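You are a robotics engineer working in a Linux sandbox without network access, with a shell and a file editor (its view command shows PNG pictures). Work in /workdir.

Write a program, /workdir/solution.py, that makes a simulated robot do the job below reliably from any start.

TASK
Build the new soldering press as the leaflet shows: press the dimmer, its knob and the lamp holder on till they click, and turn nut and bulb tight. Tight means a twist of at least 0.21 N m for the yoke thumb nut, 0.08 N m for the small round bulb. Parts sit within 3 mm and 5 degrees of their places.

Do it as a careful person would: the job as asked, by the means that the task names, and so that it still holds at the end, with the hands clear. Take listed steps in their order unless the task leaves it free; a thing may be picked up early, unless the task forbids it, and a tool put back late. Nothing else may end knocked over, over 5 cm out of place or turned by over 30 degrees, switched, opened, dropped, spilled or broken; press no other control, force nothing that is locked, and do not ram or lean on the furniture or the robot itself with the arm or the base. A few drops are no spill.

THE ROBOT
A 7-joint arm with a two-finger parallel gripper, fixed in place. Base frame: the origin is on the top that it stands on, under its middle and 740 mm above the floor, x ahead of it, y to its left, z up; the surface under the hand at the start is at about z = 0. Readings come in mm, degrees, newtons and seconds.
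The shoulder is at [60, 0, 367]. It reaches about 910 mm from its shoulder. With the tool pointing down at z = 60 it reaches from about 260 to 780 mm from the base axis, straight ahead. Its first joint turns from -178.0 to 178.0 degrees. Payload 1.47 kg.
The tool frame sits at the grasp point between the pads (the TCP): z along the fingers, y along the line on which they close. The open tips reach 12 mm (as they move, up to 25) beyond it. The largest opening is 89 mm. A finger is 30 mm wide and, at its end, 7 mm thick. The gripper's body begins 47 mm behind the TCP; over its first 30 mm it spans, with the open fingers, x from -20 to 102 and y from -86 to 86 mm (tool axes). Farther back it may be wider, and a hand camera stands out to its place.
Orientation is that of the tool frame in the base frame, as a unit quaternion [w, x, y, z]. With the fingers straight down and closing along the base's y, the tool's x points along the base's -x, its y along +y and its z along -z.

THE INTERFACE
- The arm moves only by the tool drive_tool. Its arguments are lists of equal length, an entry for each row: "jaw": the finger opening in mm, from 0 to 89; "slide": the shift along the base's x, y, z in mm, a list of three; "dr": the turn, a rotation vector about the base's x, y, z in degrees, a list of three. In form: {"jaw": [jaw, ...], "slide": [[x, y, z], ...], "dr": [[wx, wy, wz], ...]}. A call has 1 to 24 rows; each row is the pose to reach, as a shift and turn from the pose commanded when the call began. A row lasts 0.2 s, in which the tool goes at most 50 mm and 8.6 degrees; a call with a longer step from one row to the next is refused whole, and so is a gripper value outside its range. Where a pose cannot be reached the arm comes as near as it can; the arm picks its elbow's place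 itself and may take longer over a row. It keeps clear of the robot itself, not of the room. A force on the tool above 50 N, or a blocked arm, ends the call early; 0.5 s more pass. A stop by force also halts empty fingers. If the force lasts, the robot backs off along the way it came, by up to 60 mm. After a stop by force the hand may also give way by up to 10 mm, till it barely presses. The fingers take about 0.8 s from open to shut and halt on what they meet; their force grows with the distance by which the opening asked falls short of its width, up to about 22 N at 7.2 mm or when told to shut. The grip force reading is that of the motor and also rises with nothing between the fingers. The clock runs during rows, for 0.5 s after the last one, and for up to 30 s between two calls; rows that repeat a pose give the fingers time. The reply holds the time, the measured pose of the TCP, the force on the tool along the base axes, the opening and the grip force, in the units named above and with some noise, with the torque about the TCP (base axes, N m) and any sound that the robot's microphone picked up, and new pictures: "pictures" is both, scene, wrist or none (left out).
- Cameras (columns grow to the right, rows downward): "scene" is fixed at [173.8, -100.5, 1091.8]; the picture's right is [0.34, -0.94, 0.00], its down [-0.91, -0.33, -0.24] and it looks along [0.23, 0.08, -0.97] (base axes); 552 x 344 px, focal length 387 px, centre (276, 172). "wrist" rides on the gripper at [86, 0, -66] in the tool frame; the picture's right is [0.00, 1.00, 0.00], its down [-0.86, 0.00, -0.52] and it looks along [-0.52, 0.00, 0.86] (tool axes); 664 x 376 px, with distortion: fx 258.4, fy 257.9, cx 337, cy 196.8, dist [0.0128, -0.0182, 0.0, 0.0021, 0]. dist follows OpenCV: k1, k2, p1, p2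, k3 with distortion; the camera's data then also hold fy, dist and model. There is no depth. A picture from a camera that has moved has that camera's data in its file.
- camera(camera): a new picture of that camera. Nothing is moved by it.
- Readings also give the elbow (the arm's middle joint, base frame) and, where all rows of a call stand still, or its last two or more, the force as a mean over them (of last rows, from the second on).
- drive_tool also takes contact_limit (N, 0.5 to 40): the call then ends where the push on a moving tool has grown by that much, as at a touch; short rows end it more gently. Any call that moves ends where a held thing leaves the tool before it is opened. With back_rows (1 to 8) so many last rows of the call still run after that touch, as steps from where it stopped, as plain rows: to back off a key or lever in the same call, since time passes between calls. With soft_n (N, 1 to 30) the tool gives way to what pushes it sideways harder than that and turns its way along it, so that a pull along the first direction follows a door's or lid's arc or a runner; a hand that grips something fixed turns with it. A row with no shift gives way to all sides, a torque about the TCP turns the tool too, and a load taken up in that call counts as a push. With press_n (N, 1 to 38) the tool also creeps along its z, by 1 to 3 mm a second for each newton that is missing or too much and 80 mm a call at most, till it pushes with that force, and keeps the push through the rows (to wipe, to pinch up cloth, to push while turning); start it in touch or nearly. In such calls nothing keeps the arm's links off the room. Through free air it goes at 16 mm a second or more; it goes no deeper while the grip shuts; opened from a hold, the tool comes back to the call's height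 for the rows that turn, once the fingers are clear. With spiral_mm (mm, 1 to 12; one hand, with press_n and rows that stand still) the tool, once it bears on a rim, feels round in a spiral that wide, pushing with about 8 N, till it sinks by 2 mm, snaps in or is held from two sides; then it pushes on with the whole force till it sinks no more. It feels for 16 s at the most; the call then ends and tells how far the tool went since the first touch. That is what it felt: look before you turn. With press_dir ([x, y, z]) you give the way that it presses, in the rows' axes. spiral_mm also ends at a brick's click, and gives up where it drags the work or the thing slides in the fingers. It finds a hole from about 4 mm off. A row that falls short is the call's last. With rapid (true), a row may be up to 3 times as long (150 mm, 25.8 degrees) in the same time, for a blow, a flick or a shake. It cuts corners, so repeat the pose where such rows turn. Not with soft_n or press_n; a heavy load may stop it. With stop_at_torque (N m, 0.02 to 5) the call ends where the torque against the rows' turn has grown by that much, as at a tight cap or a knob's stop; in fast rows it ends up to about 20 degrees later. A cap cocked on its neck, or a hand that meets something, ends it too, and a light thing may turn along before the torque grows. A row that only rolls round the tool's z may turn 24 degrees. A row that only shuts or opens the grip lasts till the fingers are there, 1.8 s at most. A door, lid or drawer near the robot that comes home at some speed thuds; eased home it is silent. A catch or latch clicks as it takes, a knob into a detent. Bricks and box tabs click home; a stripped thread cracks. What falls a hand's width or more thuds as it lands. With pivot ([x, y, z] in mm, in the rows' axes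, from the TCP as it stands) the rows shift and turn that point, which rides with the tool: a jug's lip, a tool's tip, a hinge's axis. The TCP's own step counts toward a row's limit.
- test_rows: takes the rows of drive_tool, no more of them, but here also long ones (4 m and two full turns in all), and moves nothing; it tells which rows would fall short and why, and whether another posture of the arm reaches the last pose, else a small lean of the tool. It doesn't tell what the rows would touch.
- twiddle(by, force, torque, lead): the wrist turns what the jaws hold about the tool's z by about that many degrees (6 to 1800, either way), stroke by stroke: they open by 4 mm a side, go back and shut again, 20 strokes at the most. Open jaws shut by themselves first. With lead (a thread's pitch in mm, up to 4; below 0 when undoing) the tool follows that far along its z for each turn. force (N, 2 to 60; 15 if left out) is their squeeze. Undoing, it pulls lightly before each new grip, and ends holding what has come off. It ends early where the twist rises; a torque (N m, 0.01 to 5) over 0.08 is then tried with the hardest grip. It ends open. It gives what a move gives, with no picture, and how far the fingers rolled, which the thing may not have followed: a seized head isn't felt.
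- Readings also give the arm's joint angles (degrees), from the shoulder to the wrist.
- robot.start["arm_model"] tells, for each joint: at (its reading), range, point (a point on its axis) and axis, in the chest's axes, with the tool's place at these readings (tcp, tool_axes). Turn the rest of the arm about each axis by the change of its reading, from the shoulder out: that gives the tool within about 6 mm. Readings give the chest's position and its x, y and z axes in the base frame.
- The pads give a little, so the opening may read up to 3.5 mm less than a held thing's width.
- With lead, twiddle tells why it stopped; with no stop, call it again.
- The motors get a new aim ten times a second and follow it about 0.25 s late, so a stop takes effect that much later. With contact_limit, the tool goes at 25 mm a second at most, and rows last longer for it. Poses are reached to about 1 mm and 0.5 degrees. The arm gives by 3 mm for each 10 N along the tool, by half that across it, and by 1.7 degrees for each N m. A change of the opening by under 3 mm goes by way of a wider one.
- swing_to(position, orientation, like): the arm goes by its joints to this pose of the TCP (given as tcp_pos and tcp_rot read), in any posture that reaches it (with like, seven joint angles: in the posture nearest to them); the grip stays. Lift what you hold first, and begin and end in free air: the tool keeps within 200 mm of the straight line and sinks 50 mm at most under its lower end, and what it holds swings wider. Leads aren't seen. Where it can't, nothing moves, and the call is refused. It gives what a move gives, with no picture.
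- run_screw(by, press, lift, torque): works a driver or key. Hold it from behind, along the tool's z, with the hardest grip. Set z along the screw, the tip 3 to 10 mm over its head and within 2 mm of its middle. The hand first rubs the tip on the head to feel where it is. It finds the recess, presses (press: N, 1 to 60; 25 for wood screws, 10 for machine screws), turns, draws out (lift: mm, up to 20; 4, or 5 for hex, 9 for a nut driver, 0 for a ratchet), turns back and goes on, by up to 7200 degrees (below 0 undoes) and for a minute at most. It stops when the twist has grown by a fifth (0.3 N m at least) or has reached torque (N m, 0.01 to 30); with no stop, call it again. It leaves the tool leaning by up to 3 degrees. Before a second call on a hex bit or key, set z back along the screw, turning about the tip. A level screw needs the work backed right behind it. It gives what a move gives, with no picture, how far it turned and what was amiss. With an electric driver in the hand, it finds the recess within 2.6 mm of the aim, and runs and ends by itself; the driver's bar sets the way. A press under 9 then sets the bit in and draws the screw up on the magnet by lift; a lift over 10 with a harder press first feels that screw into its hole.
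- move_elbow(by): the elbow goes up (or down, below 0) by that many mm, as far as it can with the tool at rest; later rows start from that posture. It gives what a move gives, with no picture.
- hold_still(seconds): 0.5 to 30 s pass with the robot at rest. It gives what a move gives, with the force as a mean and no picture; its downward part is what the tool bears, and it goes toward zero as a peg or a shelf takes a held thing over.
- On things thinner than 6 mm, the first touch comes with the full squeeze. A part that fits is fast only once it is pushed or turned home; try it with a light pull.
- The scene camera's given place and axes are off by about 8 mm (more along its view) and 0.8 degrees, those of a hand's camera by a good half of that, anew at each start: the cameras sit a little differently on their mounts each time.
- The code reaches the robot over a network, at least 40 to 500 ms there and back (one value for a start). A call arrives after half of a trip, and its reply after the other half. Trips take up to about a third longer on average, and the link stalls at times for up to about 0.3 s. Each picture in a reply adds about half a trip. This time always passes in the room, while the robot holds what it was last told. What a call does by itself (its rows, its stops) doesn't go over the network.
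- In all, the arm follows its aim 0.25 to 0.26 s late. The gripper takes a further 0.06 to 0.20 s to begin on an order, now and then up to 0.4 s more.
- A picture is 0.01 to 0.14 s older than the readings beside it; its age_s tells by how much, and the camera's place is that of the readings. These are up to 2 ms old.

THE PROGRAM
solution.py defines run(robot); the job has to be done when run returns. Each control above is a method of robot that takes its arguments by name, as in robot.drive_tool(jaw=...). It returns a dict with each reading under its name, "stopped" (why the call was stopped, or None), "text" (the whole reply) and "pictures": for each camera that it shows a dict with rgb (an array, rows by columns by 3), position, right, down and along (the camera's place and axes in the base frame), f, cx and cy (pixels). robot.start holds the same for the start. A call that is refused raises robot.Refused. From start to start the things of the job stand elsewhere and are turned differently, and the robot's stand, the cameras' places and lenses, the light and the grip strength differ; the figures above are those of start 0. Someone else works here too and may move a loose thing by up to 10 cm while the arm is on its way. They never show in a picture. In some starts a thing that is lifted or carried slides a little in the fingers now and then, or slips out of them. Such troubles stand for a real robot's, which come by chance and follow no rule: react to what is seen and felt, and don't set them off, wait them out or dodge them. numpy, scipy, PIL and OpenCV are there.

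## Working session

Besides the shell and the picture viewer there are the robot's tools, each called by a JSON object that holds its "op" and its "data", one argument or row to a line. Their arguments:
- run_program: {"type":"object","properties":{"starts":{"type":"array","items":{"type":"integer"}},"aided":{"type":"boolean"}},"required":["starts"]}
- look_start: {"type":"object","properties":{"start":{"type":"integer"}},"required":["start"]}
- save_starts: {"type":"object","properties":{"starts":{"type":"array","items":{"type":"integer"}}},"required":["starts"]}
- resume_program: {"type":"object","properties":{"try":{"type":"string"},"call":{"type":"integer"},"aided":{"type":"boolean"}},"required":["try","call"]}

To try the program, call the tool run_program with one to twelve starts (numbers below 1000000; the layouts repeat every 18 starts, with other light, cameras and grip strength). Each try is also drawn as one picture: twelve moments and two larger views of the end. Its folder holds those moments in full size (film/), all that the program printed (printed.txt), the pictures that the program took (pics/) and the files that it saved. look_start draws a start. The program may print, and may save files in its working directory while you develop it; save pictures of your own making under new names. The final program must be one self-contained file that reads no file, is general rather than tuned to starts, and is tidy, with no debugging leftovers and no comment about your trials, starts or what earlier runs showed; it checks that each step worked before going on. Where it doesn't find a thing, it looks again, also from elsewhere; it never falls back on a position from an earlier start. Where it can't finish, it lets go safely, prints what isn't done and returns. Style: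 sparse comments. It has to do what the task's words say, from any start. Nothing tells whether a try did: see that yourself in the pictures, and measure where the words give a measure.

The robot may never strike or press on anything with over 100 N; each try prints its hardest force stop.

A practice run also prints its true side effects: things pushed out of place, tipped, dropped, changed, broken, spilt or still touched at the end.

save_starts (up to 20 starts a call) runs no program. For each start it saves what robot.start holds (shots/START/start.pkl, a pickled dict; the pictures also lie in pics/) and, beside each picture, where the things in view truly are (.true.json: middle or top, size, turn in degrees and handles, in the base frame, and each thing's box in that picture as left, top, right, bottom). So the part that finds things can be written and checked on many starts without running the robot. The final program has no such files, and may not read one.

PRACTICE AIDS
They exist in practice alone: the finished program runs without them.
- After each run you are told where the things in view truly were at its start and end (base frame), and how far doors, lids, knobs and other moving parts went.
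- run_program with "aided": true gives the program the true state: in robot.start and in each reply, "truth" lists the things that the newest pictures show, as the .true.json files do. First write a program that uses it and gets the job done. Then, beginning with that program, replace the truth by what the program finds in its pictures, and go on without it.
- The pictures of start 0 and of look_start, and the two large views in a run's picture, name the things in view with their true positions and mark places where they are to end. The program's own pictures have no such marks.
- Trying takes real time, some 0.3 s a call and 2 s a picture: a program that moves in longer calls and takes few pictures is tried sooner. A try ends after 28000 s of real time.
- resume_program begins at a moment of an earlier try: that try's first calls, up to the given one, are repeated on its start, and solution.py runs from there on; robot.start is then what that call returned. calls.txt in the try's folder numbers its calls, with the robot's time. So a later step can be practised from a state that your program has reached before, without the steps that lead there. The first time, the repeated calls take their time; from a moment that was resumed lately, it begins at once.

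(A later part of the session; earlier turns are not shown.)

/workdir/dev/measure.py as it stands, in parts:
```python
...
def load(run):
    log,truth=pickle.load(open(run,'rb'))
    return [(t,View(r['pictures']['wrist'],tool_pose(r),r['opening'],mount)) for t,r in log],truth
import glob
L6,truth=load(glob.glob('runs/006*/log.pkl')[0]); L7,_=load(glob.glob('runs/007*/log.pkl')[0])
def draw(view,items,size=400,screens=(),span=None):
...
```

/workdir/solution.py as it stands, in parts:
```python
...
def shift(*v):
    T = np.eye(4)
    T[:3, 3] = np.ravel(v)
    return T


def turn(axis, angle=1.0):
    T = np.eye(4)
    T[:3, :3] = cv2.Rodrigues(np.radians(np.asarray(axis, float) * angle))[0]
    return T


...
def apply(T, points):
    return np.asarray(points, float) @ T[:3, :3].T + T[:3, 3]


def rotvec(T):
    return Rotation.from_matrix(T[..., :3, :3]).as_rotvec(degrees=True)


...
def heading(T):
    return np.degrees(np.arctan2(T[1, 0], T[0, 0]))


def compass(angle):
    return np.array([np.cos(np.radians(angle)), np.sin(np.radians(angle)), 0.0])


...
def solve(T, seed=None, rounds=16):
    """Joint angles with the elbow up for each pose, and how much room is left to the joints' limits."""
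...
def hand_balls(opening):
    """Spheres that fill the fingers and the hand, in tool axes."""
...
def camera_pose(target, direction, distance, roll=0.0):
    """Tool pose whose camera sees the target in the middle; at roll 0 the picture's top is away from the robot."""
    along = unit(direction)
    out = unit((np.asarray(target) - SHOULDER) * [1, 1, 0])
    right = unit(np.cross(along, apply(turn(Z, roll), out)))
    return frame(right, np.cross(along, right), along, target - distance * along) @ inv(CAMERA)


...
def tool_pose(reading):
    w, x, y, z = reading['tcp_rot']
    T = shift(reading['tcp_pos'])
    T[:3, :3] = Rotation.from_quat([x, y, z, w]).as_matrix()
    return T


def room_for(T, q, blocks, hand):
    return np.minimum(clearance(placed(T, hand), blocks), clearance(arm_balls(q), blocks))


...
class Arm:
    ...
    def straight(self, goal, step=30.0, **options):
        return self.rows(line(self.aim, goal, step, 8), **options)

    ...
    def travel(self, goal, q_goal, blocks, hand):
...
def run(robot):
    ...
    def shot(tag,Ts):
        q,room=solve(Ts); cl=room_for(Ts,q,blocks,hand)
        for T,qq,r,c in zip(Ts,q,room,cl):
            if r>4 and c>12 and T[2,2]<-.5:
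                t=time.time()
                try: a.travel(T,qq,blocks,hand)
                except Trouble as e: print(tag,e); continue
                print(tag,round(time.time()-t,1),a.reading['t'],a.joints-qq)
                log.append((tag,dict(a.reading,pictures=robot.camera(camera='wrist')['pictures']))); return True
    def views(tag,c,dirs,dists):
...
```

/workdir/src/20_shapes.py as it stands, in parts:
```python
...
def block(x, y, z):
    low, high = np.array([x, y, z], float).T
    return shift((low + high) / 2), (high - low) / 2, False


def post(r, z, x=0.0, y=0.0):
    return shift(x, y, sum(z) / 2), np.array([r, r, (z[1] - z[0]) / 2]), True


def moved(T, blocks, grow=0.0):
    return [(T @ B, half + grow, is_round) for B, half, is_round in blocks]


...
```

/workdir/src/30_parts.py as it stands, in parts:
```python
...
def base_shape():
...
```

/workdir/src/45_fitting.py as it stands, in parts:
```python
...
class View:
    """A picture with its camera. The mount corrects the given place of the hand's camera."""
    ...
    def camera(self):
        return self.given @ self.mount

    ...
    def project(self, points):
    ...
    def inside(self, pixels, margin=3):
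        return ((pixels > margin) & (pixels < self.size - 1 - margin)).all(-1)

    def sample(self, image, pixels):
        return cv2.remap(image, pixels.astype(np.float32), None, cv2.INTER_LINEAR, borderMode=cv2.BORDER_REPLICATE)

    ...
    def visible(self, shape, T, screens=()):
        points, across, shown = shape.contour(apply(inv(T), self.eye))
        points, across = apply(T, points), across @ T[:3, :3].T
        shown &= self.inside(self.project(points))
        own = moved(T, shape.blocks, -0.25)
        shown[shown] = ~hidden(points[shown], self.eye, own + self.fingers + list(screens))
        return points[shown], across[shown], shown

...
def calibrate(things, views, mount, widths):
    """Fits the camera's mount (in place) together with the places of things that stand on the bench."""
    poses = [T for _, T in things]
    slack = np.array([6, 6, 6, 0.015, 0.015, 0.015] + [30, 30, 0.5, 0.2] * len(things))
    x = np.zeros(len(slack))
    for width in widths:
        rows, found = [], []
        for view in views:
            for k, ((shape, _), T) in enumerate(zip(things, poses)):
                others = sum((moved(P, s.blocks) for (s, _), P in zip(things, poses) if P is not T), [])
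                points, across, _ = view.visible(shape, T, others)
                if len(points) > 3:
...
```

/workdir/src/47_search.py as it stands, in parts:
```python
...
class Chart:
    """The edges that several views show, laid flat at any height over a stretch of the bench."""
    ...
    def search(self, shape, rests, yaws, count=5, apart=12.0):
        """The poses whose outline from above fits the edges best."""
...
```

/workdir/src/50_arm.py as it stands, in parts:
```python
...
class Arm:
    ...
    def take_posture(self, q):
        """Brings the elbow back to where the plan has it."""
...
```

```bash
cd /workdir; cat > dev/wrap.py <<'E'


# ---- dev logging
import pickle as _pickle, time as _time, traceback as _tb
np.set_printoptions(precision=1, suppress=True, linewidth=170)
class _Logger:
    def __init__(s, robot):
        s._r = robot; s.Refused = robot.Refused; s.start = robot.start; s.log = [('start', {}, s._slim(robot.start))]
    def _slim(s, r):
        r = dict(r)
        if r.get('pictures'):
            r['pictures'] = {k: dict(p, rgb=cv2.imencode('.png', p['rgb'])[1]) for k, p in r['pictures'].items()}
        return r
    def __getattr__(s, name):
        def f(**kw):
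            try: r = getattr(s._r, name)(**kw)
            except s.Refused as e:
                s.log.append((name, kw, str(e))); raise
            s.log.append((name, kw, s._slim(r))); return r
        return f
_run = run
def run(robot):
    L = _Logger(robot); t = _time.time(); c = _time.process_time()
    try: _run(L)
    except Exception: print(_tb.format_exc())
    finally:
        _pickle.dump(L.log, open('log.pkl', 'wb')); print('wall %.0f cpu %.0f calls %d' % (_time.time() - t, _time.process_time() - c, len(L.log)))
E
cat > dev/build.py <<'E'
import sys,glob
files=sorted(glob.glob('/workdir/src/*.py'))
extra=[f'/workdir/dev/{a}.py' for a in sys.argv[1:] if a!='final']
if 'final' not in sys.argv: extra.append('/workdir/dev/wrap.py')
text='\n\n\n'.join(open(f).read().strip('\n') for f in files+extra)+'\n'
open('/workdir/solution.py','w').write(text); compile(text,'solution.py','exec'); print(len(text.splitlines()),'lines')
E
cat > dev/lib.py <<'E'
import sys,glob,pickle,time,json,os
for _f in sorted(glob.glob('/workdir/src/*.py')): exec(compile(open(_f).read(),_f,'exec'))
np.set_printoptions(precision=2,suppress=True,linewidth=170)
def rundir(run): return glob.glob('/workdir/runs/%03d_*'%run)[0]
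def load_log(run):
    log=pickle.load(open(rundir(run)+'/log.pkl','rb'))
    for n,kw,r in log:
        if isinstance(r,dict):
            for p in (r.get('pictures') or {}).values(): p['rgb']=cv2.imdecode(p['rgb'],-1)
    return log
def log_views(log,mount):
    out=[]; last=None
    for i,(n,kw,r) in enumerate(log):
        if not isinstance(r,dict): continue
        if 'tcp_pos' in r: last=r
        if 'wrist' in (r.get('pictures') or {}):
            v=View(r['pictures']['wrist'],tool_pose(last),last['opening'],mount); v.call=i; out.append(v)
    return out
def gam(im,g=.7): return (255*(im/255.)**g).astype(np.uint8)
def draw(view,items,size=400,screens=(),span=None,text=None,centre=None):
    P=[view.visible(s,T,screens)[0] for s,T in items]; U=view.project(np.vstack(P))
    if not len(U) and centre is None: return np.zeros((size,size,3),np.uint8)
    c=(U.max(0)+U.min(0))/2 if centre is None else view.project(centre); k=size/(span or ((U.max(0)-U.min(0)).max()+16))
    M=np.array([[k,0,size/2-k*c[0]],[0,k,size/2-k*c[1]]])
    im=cv2.warpAffine(gam(view.rgb),M,(size,size),flags=cv2.INTER_CUBIC)
    for u in U@M[:,:2].T+M[:,2]: cv2.circle(im,tuple(int(a*8) for a in u),7,(0,255,255),-1,cv2.LINE_AA,3)
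    if text: cv2.putText(im,text,(3,14),0,.45,(255,255,0),1)
    return im
def overlay(view,items,text=None,k=1):
    im=cv2.resize(gam(view.rgb),None,fx=k,fy=k,interpolation=cv2.INTER_CUBIC)
    for s,T in items:
        for u in view.project(view.visible(s,T)[0]): cv2.circle(im,tuple(int(((a+.5)*k-.5)*8) for a in u),5,(0,255,255),-1,cv2.LINE_AA,3)
    if text: cv2.putText(im,text,(5,20),0,.7,(255,255,0),2)
    return im
def sheet(ims,name='v/a.png',n=4):
    ims=list(ims)
    while len(ims)%n: ims.append(ims[0]*0)
    cv2.imwrite('/workdir/'+name,np.vstack([np.hstack(ims[k:k+n]) for k in range(0,len(ims),n)])[:,:,::-1])
E
cat > dev/survey0.py <<'E'
FIXED = [block((-2000, 2000), (-2000, 2000), (-100, 0)), block((-140, 140), (-132, 220), (66, 102)), post(125, (0, 70)),
         post(75, (100, 430), 60, 0), post(45, (100, 1400), -90, 170)]


def yellow_spot(view):
    xs, ys = np.arange(150, 900, 4.0), np.arange(-600, 600, 4.0)
    grid = np.stack(np.broadcast_arrays(xs, ys[:, None], 20.0), -1)
    pixels = view.project(grid)
    r, g, b = np.moveaxis(view.sample(view.rgb, pixels).astype(np.float32) + 4, 2, 0)
    yellow = np.clip(np.log(g * g / (r * b)), 0, 0.8) * (r > g) * (g > 50) * view.inside(pixels)
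    return grid.reshape(-1, 3)[cv2.blur(yellow, (35, 35)).argmax()]


def run(robot):
    a = Arm(robot); mount = np.eye(4); hand = hand_balls(89)
    def look(target, distances, leans, blocks, bearings=range(0, 360, 30), rolls=(0, 25, -25, 50, -50)):
        Ts, cost = [], []
        for i, d in enumerate(distances):
            for j, lean in enumerate(leans):
                for b in (bearings if lean else [0]):
                    for k, roll in enumerate(rolls):
                        Ts.append(camera_pose(target, apply(turn(np.cross(compass(b), Z), lean), -Z), d, roll)); cost.append(i + j + .2 * k)
        Ts = np.array(Ts); q, room = solve(Ts); ok = (room > 5) & (room_for(Ts, q, blocks, hand) > 15) & (Ts[:, 2, 2] < -.4)
        for i in sorted(np.flatnonzero(ok), key=lambda i: cost[i])[:3]:
            try: a.travel(Ts[i], q[i], blocks, hand)
            except Trouble as e: print(e); continue
            return View(robot.camera(camera='wrist')['pictures']['wrist'], a.pose, a.opening, mount)
        print('no view of', target)
    spot = yellow_spot(View(robot.start['pictures']['scene']))
    a.straight(shift(0, 0, max(0, 380 - a.aim[2, 3])) @ a.aim)
    high = FIXED + [block((-2000, 2000), (-2000, 2000), (0, 280))]
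    v = look(spot, (440, 480), (0, 12, 24), high)
    base = base_shape()
    r = Chart([v], shift(spot * (1, 1, 0)), (190, 190), 2.5).search(base, [np.eye(4)], lambda r: range(0, 360, 3), 2, 25)
    B = r[0][1]; print('spot', spot, [(round(float(s), 2), T[:2, 3], round(heading(T))) for s, T in r])
    V = [v]
    for x, y in ((-230, -150), (-230, 130), (30, 150), (290, 130), (290, -170), (30, -190)):
        v = look(apply(B, (x, y, 0)), (440, 470, 510), (0, 10, 20, 30), high)
        V += [v] * (v is not None)
    near = FIXED + moved(B, base.blocks + [block((-900, 900), (230, 500), (0, 280)), block((-900, 900), (-900, 900), (0, 100)), block((-340, -90), (-60, 300), (0, 245))])
    for lean, b, roll in ((30, 50, 50), (30, 130, -50), (10, 90, 0)):
        v = look(apply(B, (0, -10, 30)), (240, 280, 320), (lean, lean - 10), near, [heading(B) + b + k for k in (0, 20, -20)], (roll, roll * .6, 0))
        V += [v] * (v is not None)
    (B,), sup = calibrate([(base, B)], V, mount, (8, 6, 4, 3, 2, 1, .7))
    print('base', B[:3, 3], round(heading(B), 1), 'support', round(sup, 2), 'mount', mount[:3, 3], rotvec(mount), 't', a.reading['t'])
    _pickle.dump((B, mount), open('cal.pkl', 'wb'))
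E
python dev/build.py survey0
```

```text
841 lines
```

{"op": "run_program", "data": {
  "starts": [0,1,2,3,4,5,6,7,8,9,10,11],
  "aided": true
}}

```text
start 0: the program ran to its end; ended at 37 s after 29 calls; force stops 0; side effects: none; picture: runs/008_start0/film.png
truly, at the start (base frame, mm): pegged anvil middle [452.0, -175.0, 19.0], turned -51.0 degrees; plug nest middle [540.0, -206.0, 6.0], turned 63.0 degrees; guide rod middle [284.0, 242.0, 103.0], turned -47.0 degrees; nylon spacer middle [193.0, 156.0, 43.0], turned -47.0 degrees; return spring middle [237.0, 197.0, 50.0], turned -47.0 degrees; guide rod middle [322.0, 201.0, 103.0], turned -47.0 degrees; nylon spacer middle [231.0, 115.0, 43.0], turned -47.0 degrees; return spring middle [275.0, 156.0, 50.0], turned -47.0 degrees; pine carriage middle [487.0, 119.0, 17.0], turned -34.0 degrees; top yoke middle [598.0, 5.0, 6.0], turned -6.0 degrees; heat guard middle [530.0, -129.0, 16.0], turned -160.0 degrees; press iron middle [357.0, 273.0, 138.0], turned -47.0 degrees; yoke thumb nut middle [341.0, -141.0, 8.0], turned -97.0 degrees; dimmer unit middle [441.0, -282.0, 16.0], turned 96.0 degrees; heat knob middle [396.0, 178.0, 9.0], turned -141.0 degrees; plug-in lamp holder middle [535.0, -265.0, 21.0], turned -106.0 degrees
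truly, at the end (base frame, mm): pegged anvil middle [452.0, -175.0, 19.0], turned -51.0 degrees; plug nest middle [540.0, -206.0, 6.0], turned 63.0 degrees; guide rod middle [284.0, 242.0, 103.0], turned -47.0 degrees; nylon spacer middle [193.0, 156.0, 43.0], turned -47.0 degrees; return spring middle [237.0, 197.0, 50.0], turned -47.0 degrees; guide rod middle [322.0, 201.0, 103.0], turned -47.0 degrees; nylon spacer middle [231.0, 115.0, 43.0], turned -47.0 degrees; return spring middle [275.0, 156.0, 50.0], turned -47.0 degrees; pine carriage middle [487.0, 119.0, 17.0], turned -34.0 degrees; top yoke middle [598.0, 5.0, 6.0], turned -6.0 degrees; heat guard middle [530.0, -129.0, 16.0], turned -160.0 degrees; press iron middle [357.0, 273.0, 138.0], turned -47.0 degrees; yoke thumb nut middle [341.0, -141.0, 8.0], turned -97.0 degrees; dimmer unit middle [441.0, -282.0, 16.0], turned 96.0 degrees; heat knob middle [396.0, 178.0, 9.0], turned -141.0 degrees; plug-in lamp holder middle [535.0, -265.0, 21.0], turned -106.0 degrees
spot [458.  -4.  20.] [(0.52, array([400.5, -21.5]), -45), (0.2, array([463., -79.]), -42)]
no view of [393.4 -28.6  30. ]
no view of [393.4 -28.6  30. ]
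base [398.7 -18.8   0.4] -45.0 support 0.73 mount [-1.3  0.8 -0.3] [-0.3 -0.2  0. ] t 36.7
wall 42 cpu 2 calls 30

start 1: the program ran to its end; ended at 49 s after 34 calls; force stops 0; side effects: none; picture: runs/008_start1/film.png
truly, at the start (base frame, mm): pegged anvil middle [423.0, 245.0, 19.0], turned -123.0 degrees; plug nest middle [221.0, 64.0, 6.0], turned -156.0 degrees; guide rod middle [748.0, 254.0, 103.0], turned -131.0 degrees; nylon spacer middle [653.0, 336.0, 43.0], turned -131.0 degrees; return spring middle [699.0, 297.0, 50.0], turned -131.0 degrees; guide rod middle [712.0, 212.0, 103.0], turned -131.0 degrees; nylon spacer middle [617.0, 293.0, 43.0], turned -131.0 degrees; return spring middle [662.0, 254.0, 50.0], turned -131.0 degrees; pine carriage middle [681.0, 67.0, 17.0], turned -134.0 degrees; top yoke middle [584.0, -34.0, 6.0], turned -131.0 degrees; heat guard middle [243.0, -37.0, 16.0], turned -137.0 degrees; press iron middle [787.0, 184.0, 138.0], turned -131.0 degrees; yoke thumb nut middle [368.0, 196.0, 8.0], turned -32.0 degrees; dimmer unit middle [315.0, 156.0, 16.0], turned 24.0 degrees; heat knob middle [471.0, -59.0, 9.0], turned -144.0 degrees; plug-in lamp holder middle [562.0, -114.0, 21.0], turned 159.0 degrees
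truly, at the end (base frame, mm): pegged anvil middle [423.0, 245.0, 19.0], turned -123.0 degrees; plug nest middle [221.0, 64.0, 6.0], turned -156.0 degrees; guide rod middle [748.0, 254.0, 103.0], turned -131.0 degrees; nylon spacer middle [653.0, 336.0, 43.0], turned -131.0 degrees; return spring middle [699.0, 297.0, 50.0], turned -131.0 degrees; guide rod middle [712.0, 212.0, 103.0], turned -131.0 degrees; nylon spacer middle [617.0, 293.0, 43.0], turned -131.0 degrees; return spring middle [662.0, 254.0, 50.0], turned -131.0 degrees; pine carriage middle [681.0, 67.0, 17.0], turned -134.0 degrees; top yoke middle [584.0, -34.0, 6.0], turned -131.0 degrees; heat guard middle [243.0, -37.0, 16.0], turned -137.0 degrees; press iron middle [787.0, 184.0, 138.0], turned -131.0 degrees; yoke thumb nut middle [368.0, 196.0, 8.0], turned -32.0 degrees; dimmer unit middle [315.0, 156.0, 16.0], turned 24.0 degrees; heat knob middle [471.0, -59.0, 9.0], turned -144.0 degrees; plug-in lamp holder middle [562.0, -114.0, 21.0], turned 159.0 degrees
spot [546. 180.  20.] [(0.55, array([513.5, 137.5]), -135), (0.23, array([546., 170.]), -132)]
base [513.3 131.5  -0. ] -135.1 support 0.73 mount [ 1.7 -2.3 -6.3] [-0.3  0.2 -0.1] t 48.7
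wall 47 cpu 2 calls 35

start 2: the program ran to its end; ended at 59 s after 34 calls; force stops 0; side effects: none; picture: runs/008_start2/film.png
truly, at the start (base frame, mm): pegged anvil middle [397.0, -322.0, 19.0], turned -158.0 degrees; plug nest middle [612.0, -61.0, 6.0], turned -101.0 degrees; guide rod middle [313.0, 201.0, 103.0], turned -54.0 degrees; nylon spacer middle [211.0, 128.0, 43.0], turned -54.0 degrees; return spring middle [260.0, 163.0, 50.0], turned -54.0 degrees; guide rod middle [346.0, 156.0, 103.0], turned -54.0 degrees; nylon spacer middle [244.0, 83.0, 43.0], turned -54.0 degrees; return spring middle [293.0, 118.0, 50.0], turned -54.0 degrees; pine carriage middle [492.0, 127.0, 17.0], turned -154.0 degrees; top yoke middle [276.0, -161.0, 6.0], turned 137.0 degrees; heat guard middle [619.0, -145.0, 16.0], turned 142.0 degrees; press iron middle [390.0, 222.0, 138.0], turned -54.0 degrees; yoke thumb nut middle [613.0, -269.0, 8.0], turned -81.0 degrees; dimmer unit middle [638.0, 22.0, 16.0], turned 120.0 degrees; heat knob middle [827.0, -36.0, 9.0], turned -44.0 degrees; plug-in lamp holder middle [855.0, -90.0, 18.0], turned -153.0 degrees
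truly, at the end (base frame, mm): pegged anvil middle [397.0, -322.0, 19.0], turned -158.0 degrees; plug nest middle [612.0, -61.0, 6.0], turned -101.0 degrees; guide rod middle [313.0, 201.0, 103.0], turned -54.0 degrees; nylon spacer middle [211.0, 128.0, 43.0], turned -54.0 degrees; return spring middle [260.0, 163.0, 50.0], turned -54.0 degrees; guide rod middle [346.0, 156.0, 103.0], turned -54.0 degrees; nylon spacer middle [244.0, 83.0, 43.0], turned -54.0 degrees; return spring middle [293.0, 118.0, 50.0], turned -54.0 degrees; pine carriage middle [492.0, 127.0, 17.0], turned -154.0 degrees; top yoke middle [276.0, -161.0, 6.0], turned 137.0 degrees; heat guard middle [619.0, -145.0, 16.0], turned 142.0 degrees; press iron middle [390.0, 222.0, 138.0], turned -54.0 degrees; yoke thumb nut middle [613.0, -269.0, 8.0], turned -81.0 degrees; dimmer unit middle [638.0, 22.0, 16.0], turned 120.0 degrees; heat knob middle [827.0, -36.0, 9.0], turned -44.0 degrees; plug-in lamp holder middle [855.0, -90.0, 18.0], turned -153.0 degrees
spot [454. -64.  20.] [(0.55, array([434. , -51.5]), -45), (0.24, array([374. ,   8.5]), -48)]
no view of [426.9 -58.6  30. ]
base [435.3 -53.8  -0. ] -45.0 support 0.73 mount [ 0.1  0.9 -0. ] [ 0.4  0.3 -0.1] t 59.1
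wall 62 cpu 2 calls 35

start 3: the program ran to its end; ended at 54 s after 36 calls; force stops 0; side effects: none; picture: runs/008_start3/film.png
truly, at the start (base frame, mm): pegged anvil middle [584.0, -294.0, 19.0], turned -29.0 degrees; plug nest middle [523.0, -407.0, 6.0], turned -47.0 degrees; guide rod middle [351.0, 120.0, 103.0], turned -45.0 degrees; nylon spacer middle [262.0, 32.0, 43.0], turned -45.0 degrees; return spring middle [305.0, 74.0, 50.0], turned -45.0 degrees; guide rod middle [390.0, 81.0, 103.0], turned -45.0 degrees; nylon spacer middle [302.0, -8.0, 43.0], turned -45.0 degrees; return spring middle [344.0, 35.0, 50.0], turned -45.0 degrees; pine carriage middle [545.0, 29.0, 17.0], turned -44.0 degrees; top yoke middle [698.0, -124.0, 6.0], turned -37.0 degrees; heat guard middle [447.0, -244.0, 16.0], turned -179.0 degrees; press iron middle [423.0, 154.0, 138.0], turned -45.0 degrees; yoke thumb nut middle [635.0, -18.0, 8.0], turned -128.0 degrees; dimmer unit middle [631.0, -259.0, 16.0], turned 47.0 degrees; heat knob middle [660.0, -211.0, 9.0], turned -35.0 degrees; plug-in lamp holder middle [552.0, -357.0, 18.0], turned -42.0 degrees
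truly, at the end (base frame, mm): pegged anvil middle [584.0, -294.0, 19.0], turned -29.0 degrees; plug nest middle [523.0, -407.0, 6.0], turned -47.0 degrees; nylon spacer middle [262.0, 32.0, 43.0], turned -45.0 degrees; return spring middle [305.0, 74.0, 50.0], turned -45.0 degrees; guide rod middle [390.0, 81.0, 103.0], turned -45.0 degrees; nylon spacer middle [302.0, -8.0, 43.0], turned -45.0 degrees; return spring middle [344.0, 35.0, 50.0], turned -45.0 degrees; pine carriage middle [545.0, 29.0, 17.0], turned -44.0 degrees; top yoke middle [698.0, -124.0, 6.0], turned -37.0 degrees; heat guard middle [447.0, -244.0, 16.0], turned -179.0 degrees; press iron middle [423.0, 154.0, 138.0], turned -45.0 degrees; yoke thumb nut middle [635.0, -18.0, 8.0], turned -128.0 degrees; dimmer unit middle [631.0, -259.0, 16.0], turned 47.0 degrees; heat knob middle [660.0, -211.0, 9.0], turned -35.0 degrees; plug-in lamp holder middle [552.0, -357.0, 18.0], turned -42.0 degrees; small round bulb middle [844.0, -165.0, 37.0], turned 29.0 degrees
spot [ 502. -120.   20.] [(0.56, array([ 507., -125.]), -45), (0.24, array([447., -65.]), -45)]
no clear way
no clear way
base [ 504.8 -123.1    0.2] -45.0 support 0.73 mount [-2.3  4.  -3.6] [ 0.1  0.2 -0.5] t 54.0
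wall 60 cpu 3 calls 37

start 4: the program ran to its end; ended at 67 s after 38 calls; force stops 0; side effects: none; picture: runs/008_start4/film.png
truly, at the start (base frame, mm): pegged anvil middle [54.0, -653.0, 19.0], turned -169.0 degrees; plug nest middle [256.0, -552.0, 6.0], turned -149.0 degrees; guide rod middle [331.0, -104.0, 103.0], turned -83.0 degrees; nylon spacer middle [207.0, -120.0, 43.0], turned -83.0 degrees; return spring middle [266.0, -112.0, 50.0], turned -83.0 degrees; guide rod middle [338.0, -159.0, 103.0], turned -83.0 degrees; nylon spacer middle [214.0, -175.0, 43.0], turned -83.0 degrees; return spring middle [273.0, -168.0, 50.0], turned -83.0 degrees; pine carriage middle [390.0, -320.0, 17.0], turned -139.0 degrees; top yoke middle [20.0, -396.0, 6.0], turned 0.0 degrees; heat guard middle [192.0, -675.0, 16.0], turned 174.0 degrees; press iron middle [408.0, -122.0, 138.0], turned -83.0 degrees; yoke thumb nut middle [346.0, -462.0, 8.0], turned -19.0 degrees; dimmer unit middle [174.0, -567.0, 16.0], turned -49.0 degrees; heat knob middle [366.0, -515.0, 9.0], turned -62.0 degrees; plug-in lamp holder middle [110.0, -481.0, 21.0], turned -91.0 degrees
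truly, at the end (base frame, mm): pegged anvil middle [54.0, -653.0, 19.0], turned -169.0 degrees; plug nest middle [256.0, -552.0, 6.0], turned -149.0 degrees; guide rod middle [331.0, -104.0, 103.0], turned -83.0 degrees; nylon spacer middle [207.0, -120.0, 43.0], turned -83.0 degrees; return spring middle [266.0, -112.0, 50.0], turned -83.0 degrees; guide rod middle [338.0, -159.0, 103.0], turned -83.0 degrees; nylon spacer middle [214.0, -175.0, 43.0], turned -83.0 degrees; return spring middle [273.0, -168.0, 50.0], turned -83.0 degrees; pine carriage middle [390.0, -320.0, 17.0], turned -139.0 degrees; top yoke middle [20.0, -396.0, 6.0], turned 0.0 degrees; heat guard middle [192.0, -675.0, 16.0], turned 174.0 degrees; press iron middle [408.0, -122.0, 138.0], turned -83.0 degrees; yoke thumb nut middle [346.0, -462.0, 8.0], turned -19.0 degrees; dimmer unit middle [174.0, -567.0, 16.0], turned -49.0 degrees; heat knob middle [366.0, -515.0, 9.0], turned -62.0 degrees; plug-in lamp holder middle [110.0, -481.0, 21.0], turned -91.0 degrees
spot [ 174. -368.   20.] [(0.51, array([ 221.5, -398. ]), -90), (0.25, array([ 221.5, -313. ]), -90)]
base [ 220.7 -395.6    0.5] -90.0 support 0.73 mount [ 2.7  0.4 -6.2] [-0.2 -0.4  0.5] t 66.5
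wall 67 cpu 2 calls 39

start 5: the program ran to its end; ended at 54 s after 38 calls; force stops 0; side effects: none; picture: runs/008_start5/film.png
truly, at the start (base frame, mm): pegged anvil middle [424.0, -354.0, 19.0], turned -21.0 degrees; plug nest middle [498.0, -405.0, 6.0], turned -51.0 degrees; guide rod middle [350.0, 76.0, 103.0], turned -51.0 degrees; nylon spacer middle [253.0, -2.0, 43.0], turned -51.0 degrees; return spring middle [299.0, 35.0, 50.0], turned -51.0 degrees; guide rod middle [385.0, 32.0, 103.0], turned -51.0 degrees; nylon spacer middle [288.0, -46.0, 43.0], turned -51.0 degrees; return spring middle [334.0, -8.0, 50.0], turned -51.0 degrees; pine carriage middle [533.0, -6.0, 17.0], turned -41.0 degrees; top yoke middle [618.0, -111.0, 6.0], turned -43.0 degrees; heat guard middle [649.0, -372.0, 16.0], turned -114.0 degrees; press iron middle [426.0, 101.0, 138.0], turned -51.0 degrees; yoke thumb nut middle [845.0, -33.0, 8.0], turned 114.0 degrees; dimmer unit middle [582.0, -301.0, 16.0], turned -34.0 degrees; heat knob middle [550.0, -443.0, 9.0], turned -76.0 degrees; plug-in lamp holder middle [708.0, -211.0, 21.0], turned 35.0 degrees
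truly, at the end (base frame, mm): pegged anvil middle [424.0, -354.0, 19.0], turned -21.0 degrees; plug nest middle [498.0, -405.0, 6.0], turned -51.0 degrees; guide rod middle [350.0, 76.0, 103.0], turned -51.0 degrees; nylon spacer middle [253.0, -2.0, 43.0], turned -51.0 degrees; return spring middle [299.0, 35.0, 50.0], turned -51.0 degrees; guide rod middle [385.0, 32.0, 103.0], turned -51.0 degrees; nylon spacer middle [288.0, -46.0, 43.0], turned -51.0 degrees; return spring middle [334.0, -8.0, 50.0], turned -51.0 degrees; pine carriage middle [533.0, -6.0, 17.0], turned -41.0 degrees; top yoke middle [618.0, -111.0, 6.0], turned -43.0 degrees; heat guard middle [649.0, -372.0, 16.0], turned -114.0 degrees; press iron middle [426.0, 101.0, 138.0], turned -51.0 degrees; yoke thumb nut middle [845.0, -33.0, 8.0], turned 114.0 degrees; dimmer unit middle [582.0, -301.0, 16.0], turned -34.0 degrees; heat knob middle [550.0, -443.0, 9.0], turned -76.0 degrees; plug-in lamp holder middle [708.0, -211.0, 21.0], turned 35.0 degrees
spot [ 486. -176.   20.] [(0.49, array([ 466., -156.]), -45), (0.25, array([ 523.5, -211. ]), -42)]
swing_to was refused: it found no way there; nothing moved
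base [ 470.6 -160.2   -0.4] -45.0 support 0.68 mount [  2.5  -3.9 -10.4] [ 0.4 -0.1 -0.5] t 53.7
wall 51 cpu 2 calls 39

start 6: the program ran to its end; ended at 59 s after 32 calls; force stops 0; side effects: none; picture: runs/008_start6/film.png
truly, at the start (base frame, mm): pegged anvil middle [55.0, -341.0, 19.0], turned 35.0 degrees; plug nest middle [231.0, -196.0, 6.0], turned 175.0 degrees; guide rod middle [338.0, -57.0, 103.0], turned -84.0 degrees; nylon spacer middle [214.0, -70.0, 43.0], turned -84.0 degrees; return spring middle [274.0, -64.0, 50.0], turned -84.0 degrees; guide rod middle [344.0, -113.0, 103.0], turned -84.0 degrees; nylon spacer middle [220.0, -126.0, 43.0], turned -84.0 degrees; return spring middle [279.0, -120.0, 50.0], turned -84.0 degrees; pine carriage middle [393.0, -265.0, 17.0], turned -107.0 degrees; top yoke middle [382.0, -472.0, 6.0], turned -169.0 degrees; heat guard middle [182.0, -500.0, 16.0], turned -67.0 degrees; press iron middle [416.0, -77.0, 138.0], turned -84.0 degrees; yoke thumb nut middle [71.0, -517.0, 8.0], turned -26.0 degrees; dimmer unit middle [23.0, -616.0, 16.0], turned -56.0 degrees; heat knob middle [497.0, -660.0, 9.0], turned 173.0 degrees; plug-in lamp holder middle [269.0, -643.0, 18.0], turned -7.0 degrees
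truly, at the end (base frame, mm): pegged anvil middle [55.0, -341.0, 19.0], turned 35.0 degrees; plug nest middle [231.0, -196.0, 6.0], turned 175.0 degrees; guide rod middle [338.0, -57.0, 103.0], turned -84.0 degrees; nylon spacer middle [214.0, -70.0, 43.0], turned -84.0 degrees; return spring middle [274.0, -64.0, 50.0], turned -84.0 degrees; guide rod middle [344.0, -113.0, 103.0], turned -84.0 degrees; nylon spacer middle [220.0, -126.0, 43.0], turned -84.0 degrees; return spring middle [279.0, -120.0, 50.0], turned -84.0 degrees; pine carriage middle [393.0, -265.0, 17.0], turned -107.0 degrees; top yoke middle [382.0, -472.0, 6.0], turned -169.0 degrees; heat guard middle [182.0, -500.0, 16.0], turned -67.0 degrees; press iron middle [416.0, -77.0, 138.0], turned -84.0 degrees; yoke thumb nut middle [71.0, -517.0, 8.0], turned -26.0 degrees; dimmer unit middle [23.0, -616.0, 16.0], turned -56.0 degrees; heat knob middle [497.0, -660.0, 9.0], turned 173.0 degrees; plug-in lamp holder middle [269.0, -643.0, 18.0], turned -7.0 degrees
spot [ 150. -312.   20.] [(0.51, array([ 227.5, -344.5]), -90), (0.22, array([ 230., -427.]), -87)]
no clear way
no view of [ 217.5 -344.5   30. ]
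base [ 219.8 -344.4    0.5] -89.9 support 0.63 mount [2.2 3.6 4.9] [-0.2  0.2  0.3] t 58.7
wall 53 cpu 3 calls 33

start 7: the program ran to its end; ended at 54 s after 32 calls; force stops 0; side effects: none; picture: runs/008_start7/film.png
truly, at the start (base frame, mm): pegged anvil middle [599.0, 78.0, 19.0], turned 145.0 degrees; plug nest middle [293.0, 167.0, 6.0], turned -110.0 degrees; guide rod middle [713.0, 379.0, 103.0], turned -141.0 degrees; nylon spacer middle [635.0, 477.0, 43.0], turned -141.0 degrees; return spring middle [672.0, 430.0, 50.0], turned -141.0 degrees; guide rod middle [669.0, 344.0, 103.0], turned -141.0 degrees; nylon spacer middle [591.0, 442.0, 43.0], turned -141.0 degrees; return spring middle [629.0, 395.0, 50.0], turned -141.0 degrees; pine carriage middle [666.0, 156.0, 17.0], turned -139.0 degrees; top yoke middle [372.0, 338.0, 6.0], turned 23.0 degrees; heat guard middle [209.0, 188.0, 16.0], turned 102.0 degrees; press iron middle [738.0, 303.0, 138.0], turned -141.0 degrees; yoke thumb nut middle [341.0, 75.0, 8.0], turned -148.0 degrees; dimmer unit middle [453.0, 11.0, 16.0], turned -100.0 degrees; heat knob middle [544.0, -18.0, 9.0], turned -79.0 degrees; plug-in lamp holder middle [526.0, 49.0, 21.0], turned 131.0 degrees
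truly, at the end (base frame, mm): pegged anvil middle [599.0, 78.0, 19.0], turned 145.0 degrees; plug nest middle [293.0, 167.0, 6.0], turned -110.0 degrees; guide rod middle [713.0, 379.0, 103.0], turned -141.0 degrees; nylon spacer middle [635.0, 477.0, 43.0], turned -141.0 degrees; return spring middle [672.0, 430.0, 50.0], turned -141.0 degrees; guide rod middle [669.0, 344.0, 103.0], turned -141.0 degrees; nylon spacer middle [591.0, 442.0, 43.0], turned -141.0 degrees; return spring middle [629.0, 395.0, 50.0], turned -141.0 degrees; pine carriage middle [666.0, 156.0, 17.0], turned -139.0 degrees; top yoke middle [372.0, 338.0, 6.0], turned 23.0 degrees; heat guard middle [209.0, 188.0, 16.0], turned 102.0 degrees; press iron middle [738.0, 303.0, 138.0], turned -141.0 degrees; yoke thumb nut middle [341.0, 75.0, 8.0], turned -148.0 degrees; dimmer unit middle [453.0, 11.0, 16.0], turned -100.0 degrees; heat knob middle [544.0, -18.0, 9.0], turned -79.0 degrees; plug-in lamp holder middle [526.0, 49.0, 21.0], turned 131.0 degrees
spot [526. 240.  20.] [(0.56, array([513.5, 197.5]), -135), (0.25, array([576., 255.]), -138)]
base [513.3 201.    0.5] -135.0 support 0.74 mount [-3.2  2.9  3.8] [ 0.3  0.1 -0.4] t 53.0
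wall 55 cpu 2 calls 33

start 8: the program ran to its end; ended at 50 s after 34 calls; force stops 0; side effects: none; picture: runs/008_start8/film.png
truly, at the start (base frame, mm): pegged anvil middle [58.0, 343.0, 19.0], turned -24.0 degrees; plug nest middle [137.0, 430.0, 6.0], turned -57.0 degrees; guide rod middle [381.0, 634.0, 103.0], turned -99.0 degrees; nylon spacer middle [257.0, 654.0, 43.0], turned -99.0 degrees; return spring middle [317.0, 644.0, 50.0], turned -99.0 degrees; guide rod middle [372.0, 579.0, 103.0], turned -99.0 degrees; nylon spacer middle [249.0, 598.0, 43.0], turned -99.0 degrees; return spring middle [308.0, 589.0, 50.0], turned -99.0 degrees; pine carriage middle [462.0, 443.0, 17.0], turned -86.0 degrees; top yoke middle [419.0, 306.0, 6.0], turned -100.0 degrees; heat guard middle [132.0, 260.0, 16.0], turned 4.0 degrees; press iron middle [451.0, 595.0, 138.0], turned -99.0 degrees; yoke thumb nut middle [349.0, 190.0, 8.0], turned -38.0 degrees; dimmer unit middle [480.0, 193.0, 16.0], turned -139.0 degrees; heat knob middle [167.0, 162.0, 9.0], turned 93.0 degrees; plug-in lamp holder middle [433.0, 28.0, 21.0], turned -161.0 degrees
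truly, at the end (base frame, mm): pegged anvil middle [58.0, 343.0, 19.0], turned -24.0 degrees; plug nest middle [137.0, 430.0, 6.0], turned -57.0 degrees; guide rod middle [381.0, 634.0, 103.0], turned -99.0 degrees; nylon spacer middle [257.0, 654.0, 43.0], turned -99.0 degrees; return spring middle [317.0, 644.0, 50.0], turned -99.0 degrees; guide rod middle [372.0, 579.0, 103.0], turned -99.0 degrees; nylon spacer middle [249.0, 598.0, 43.0], turned -99.0 degrees; return spring middle [308.0, 589.0, 50.0], turned -99.0 degrees; pine carriage middle [462.0, 443.0, 17.0], turned -86.0 degrees; top yoke middle [419.0, 306.0, 6.0], turned -100.0 degrees; heat guard middle [132.0, 260.0, 16.0], turned 4.0 degrees; press iron middle [451.0, 595.0, 138.0], turned -99.0 degrees; yoke thumb nut middle [349.0, 190.0, 8.0], turned -38.0 degrees; dimmer unit middle [480.0, 193.0, 16.0], turned -139.0 degrees; heat knob middle [167.0, 162.0, 9.0], turned 93.0 degrees; plug-in lamp holder middle [433.0, 28.0, 21.0], turned -161.0 degrees
spot [254. 396.  20.] [(0.44, array([271.5, 356. ]), -90), (0.2, array([271.5, 273.5]), -87)]
base [270.  355.9  -0. ] -90.0 support 0.74 mount [ 0.5  4.5 18.3] [-0.1  0.1 -0.5] t 50.2
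wall 55 cpu 2 calls 35

start 9: the program ran to its end; ended at 59 s after 37 calls; force stops 0; side effects: none; picture: runs/008_start9/film.png
truly, at the start (base frame, mm): pegged anvil middle [772.0, -105.0, 19.0], turned -35.0 degrees; plug nest middle [696.0, -200.0, 6.0], turned -27.0 degrees; guide rod middle [373.0, 149.0, 103.0], turned -41.0 degrees; nylon spacer middle [292.0, 55.0, 43.0], turned -41.0 degrees; return spring middle [331.0, 100.0, 50.0], turned -41.0 degrees; guide rod middle [416.0, 113.0, 103.0], turned -41.0 degrees; nylon spacer middle [334.0, 18.0, 43.0], turned -41.0 degrees; return spring middle [373.0, 64.0, 50.0], turned -41.0 degrees; pine carriage middle [575.0, 80.0, 17.0], turned -48.0 degrees; top yoke middle [659.0, -75.0, 6.0], turned 128.0 degrees; heat guard middle [534.0, -448.0, 16.0], turned 151.0 degrees; press iron middle [443.0, 188.0, 138.0], turned -41.0 degrees; yoke thumb nut middle [619.0, -253.0, 8.0], turned 119.0 degrees; dimmer unit middle [406.0, -270.0, 16.0], turned -57.0 degrees; heat knob middle [688.0, 11.0, 9.0], turned -76.0 degrees; plug-in lamp holder middle [582.0, -16.0, 18.0], turned 80.0 degrees
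truly, at the end (base frame, mm): pegged anvil middle [772.0, -105.0, 19.0], turned -35.0 degrees; plug nest middle [696.0, -200.0, 6.0], turned -27.0 degrees; guide rod middle [373.0, 149.0, 103.0], turned -41.0 degrees; nylon spacer middle [292.0, 55.0, 43.0], turned -41.0 degrees; return spring middle [331.0, 100.0, 50.0], turned -41.0 degrees; guide rod middle [416.0, 113.0, 103.0], turned -41.0 degrees; nylon spacer middle [334.0, 18.0, 43.0], turned -41.0 degrees; return spring middle [373.0, 64.0, 50.0], turned -41.0 degrees; pine carriage middle [575.0, 80.0, 17.0], turned -48.0 degrees; top yoke middle [659.0, -75.0, 6.0], turned 128.0 degrees; heat guard middle [534.0, -448.0, 16.0], turned 151.0 degrees; press iron middle [443.0, 188.0, 138.0], turned -41.0 degrees; yoke thumb nut middle [619.0, -253.0, 8.0], turned 119.0 degrees; dimmer unit middle [406.0, -270.0, 16.0], turned -57.0 degrees; heat knob middle [688.0, 11.0, 9.0], turned -76.0 degrees; plug-in lamp holder middle [582.0, -16.0, 18.0], turned 80.0 degrees
spot [506. -96.  20.] [(0.51, array([ 503.5, -118.5]), -45), (0.22, array([441., -61.]), -45)]
base [ 506.4 -124.3   -0.2] -45.0 support 0.73 mount [ 0.5  1.5 -1.4] [0.5 0.2 0. ] t 58.6
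wall 54 cpu 2 calls 38

start 10: the program ran to its end; ended at 81 s after 36 calls; force stops 0; side effects: none; picture: runs/008_start10/film.png
truly, at the start (base frame, mm): pegged anvil middle [169.0, -227.0, 19.0], turned 75.0 degrees; plug nest middle [390.0, -131.0, 6.0], turned -87.0 degrees; guide rod middle [742.0, -331.0, 103.0], turned -172.0 degrees; nylon spacer middle [725.0, -207.0, 43.0], turned -172.0 degrees; return spring middle [733.0, -266.0, 50.0], turned -172.0 degrees; guide rod middle [686.0, -338.0, 103.0], turned -172.0 degrees; nylon spacer middle [669.0, -214.0, 43.0], turned -172.0 degrees; return spring middle [677.0, -274.0, 50.0], turned -172.0 degrees; pine carriage middle [549.0, -440.0, 17.0], turned -178.0 degrees; top yoke middle [402.0, -445.0, 6.0], turned 175.0 degrees; heat guard middle [152.0, -271.0, 16.0], turned -123.0 degrees; press iron middle [724.0, -409.0, 138.0], turned -172.0 degrees; yoke thumb nut middle [302.0, -471.0, 8.0], turned -150.0 degrees; dimmer unit middle [267.0, -265.0, 16.0], turned 166.0 degrees; heat knob middle [306.0, -165.0, 9.0], turned 148.0 degrees; plug-in lamp holder middle [370.0, -368.0, 18.0], turned 0.0 degrees
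truly, at the end (base frame, mm): pegged anvil middle [169.0, -227.0, 19.0], turned 75.0 degrees; plug nest middle [390.0, -131.0, 6.0], turned -87.0 degrees; guide rod middle [742.0, -331.0, 103.0], turned -172.0 degrees; nylon spacer middle [725.0, -207.0, 43.0], turned -172.0 degrees; return spring middle [733.0, -266.0, 50.0], turned -172.0 degrees; guide rod middle [686.0, -338.0, 103.0], turned -172.0 degrees; nylon spacer middle [669.0, -214.0, 43.0], turned -172.0 degrees; return spring middle [677.0, -274.0, 50.0], turned -172.0 degrees; pine carriage middle [549.0, -440.0, 17.0], turned -178.0 degrees; top yoke middle [402.0, -445.0, 6.0], turned 175.0 degrees; heat guard middle [152.0, -271.0, 16.0], turned -123.0 degrees; press iron middle [724.0, -409.0, 138.0], turned -172.0 degrees; yoke thumb nut middle [302.0, -471.0, 8.0], turned -150.0 degrees; dimmer unit middle [267.0, -265.0, 16.0], turned 166.0 degrees; heat knob middle [306.0, -165.0, 9.0], turned 148.0 degrees; plug-in lamp holder middle [370.0, -368.0, 18.0], turned 0.0 degrees
spot [ 526. -260.   20.] [(0.5, array([ 453.5, -272.5]), 180), (0.26, array([ 538.5, -270. ]), -177)]
no clear way
no clear way
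base [ 455.4 -270.9    0.5] -180.0 support 0.74 mount [0.  1.5 8.5] [ 0.2 -0.   0. ] t 80.5
wall 73 cpu 3 calls 37

start 11: the program ran to its end; ended at 2 s after 1 calls; force stops 0; side effects: none; picture: runs/008_start11/film.png
truly, at the start (base frame, mm): pegged anvil middle [442.0, 15.0, 19.0], turned -165.0 degrees; plug nest middle [181.0, 209.0, 6.0], turned -171.0 degrees; guide rod middle [701.0, 396.0, 103.0], turned -139.0 degrees; nylon spacer middle [619.0, 490.0, 43.0], turned -139.0 degrees; return spring middle [658.0, 445.0, 50.0], turned -139.0 degrees; guide rod middle [658.0, 359.0, 103.0], turned -139.0 degrees; nylon spacer middle [576.0, 453.0, 43.0], turned -139.0 degrees; return spring middle [616.0, 408.0, 50.0], turned -139.0 degrees; pine carriage middle [663.0, 161.0, 17.0], turned -134.0 degrees; top yoke middle [571.0, 36.0, 6.0], turned -175.0 degrees; heat guard middle [337.0, 89.0, 16.0], turned -128.0 degrees; press iron middle [729.0, 321.0, 138.0], turned -139.0 degrees; yoke thumb nut middle [366.0, 282.0, 8.0], turned -78.0 degrees; dimmer unit middle [413.0, 345.0, 16.0], turned 0.0 degrees; heat knob middle [409.0, 55.0, 9.0], turned -138.0 degrees; plug-in lamp holder middle [517.0, 1.0, 18.0], turned 7.0 degrees
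truly, at the end (base frame, mm): pegged anvil middle [442.0, 15.0, 19.0], turned -165.0 degrees; plug nest middle [181.0, 209.0, 6.0], turned -171.0 degrees; guide rod middle [701.0, 396.0, 103.0], turned -139.0 degrees; nylon spacer middle [619.0, 490.0, 43.0], turned -139.0 degrees; return spring middle [658.0, 445.0, 50.0], turned -139.0 degrees; guide rod middle [658.0, 359.0, 103.0], turned -139.0 degrees; nylon spacer middle [576.0, 453.0, 43.0], turned -139.0 degrees; return spring middle [616.0, 408.0, 50.0], turned -139.0 degrees; pine carriage middle [663.0, 161.0, 17.0], turned -134.0 degrees; top yoke middle [571.0, 36.0, 6.0], turned -175.0 degrees; heat guard middle [337.0, 89.0, 16.0], turned -128.0 degrees; press iron middle [729.0, 321.0, 138.0], turned -139.0 degrees; yoke thumb nut middle [366.0, 282.0, 8.0], turned -78.0 degrees; dimmer unit middle [413.0, 345.0, 16.0], turned 0.0 degrees; heat knob middle [409.0, 55.0, 9.0], turned -138.0 degrees; plug-in lamp holder middle [517.0, 1.0, 18.0], turned 7.0 degrees
no clear way
no clear way
no clear way
no view of [498. 192.  20.]
Traceback (most recent call last):
  File "solution.py", line 838, in run
    try: _run(L)
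         ~~~~^^^
  File "solution.py", line 802, in run
    r = Chart([v], shift(spot * (1, 1, 0)), (190, 190), 2.5).search(base, [np.eye(4)], lambda r: range(0, 360, 3), 2, 25)
        ~~~~~^^^^^^^^^^^^^^^^^^^^^^^^^^^^^^^^^^^^^^^^^^^^^^^
  File "solution.py", line 591, in __init__
    blur = 0.4 * cell * view.focus[0] / view.eye[2]
                        ^^^^^^^^^^
AttributeError: 'NoneType' object has no attribute 'focus'

wall 2 cpu 1 calls 2
```

```bash
cd /workdir; python - <<'E'
s=open('dev/survey0.py').read()
s=s.replace('''a.aim[2, 3])) @ a.aim)
''','''a.aim[2, 3])) @ a.aim)
    a.take_posture(solve(a.aim)[0][0])
''').replace('380 - a.aim','400 - a.aim')
open('dev/survey0.py','w').write(s)
s=open('src/45_fitting.py').read()
s=s.replace("[6, 6, 6, 0.015","[5, 5, 10, 0.015")
open('src/45_fitting.py','w').write(s)
s=open('dev/lib.py').read()
s=s.replace("def rundir(run): return glob.glob('/workdir/runs/%03d_*'%run)[0]","def rundir(run): return '/workdir/runs/%03d_start%d'%run")
open('dev/lib.py','w').write(s)
E
python dev/build.py survey0
```

```text
842 lines
```

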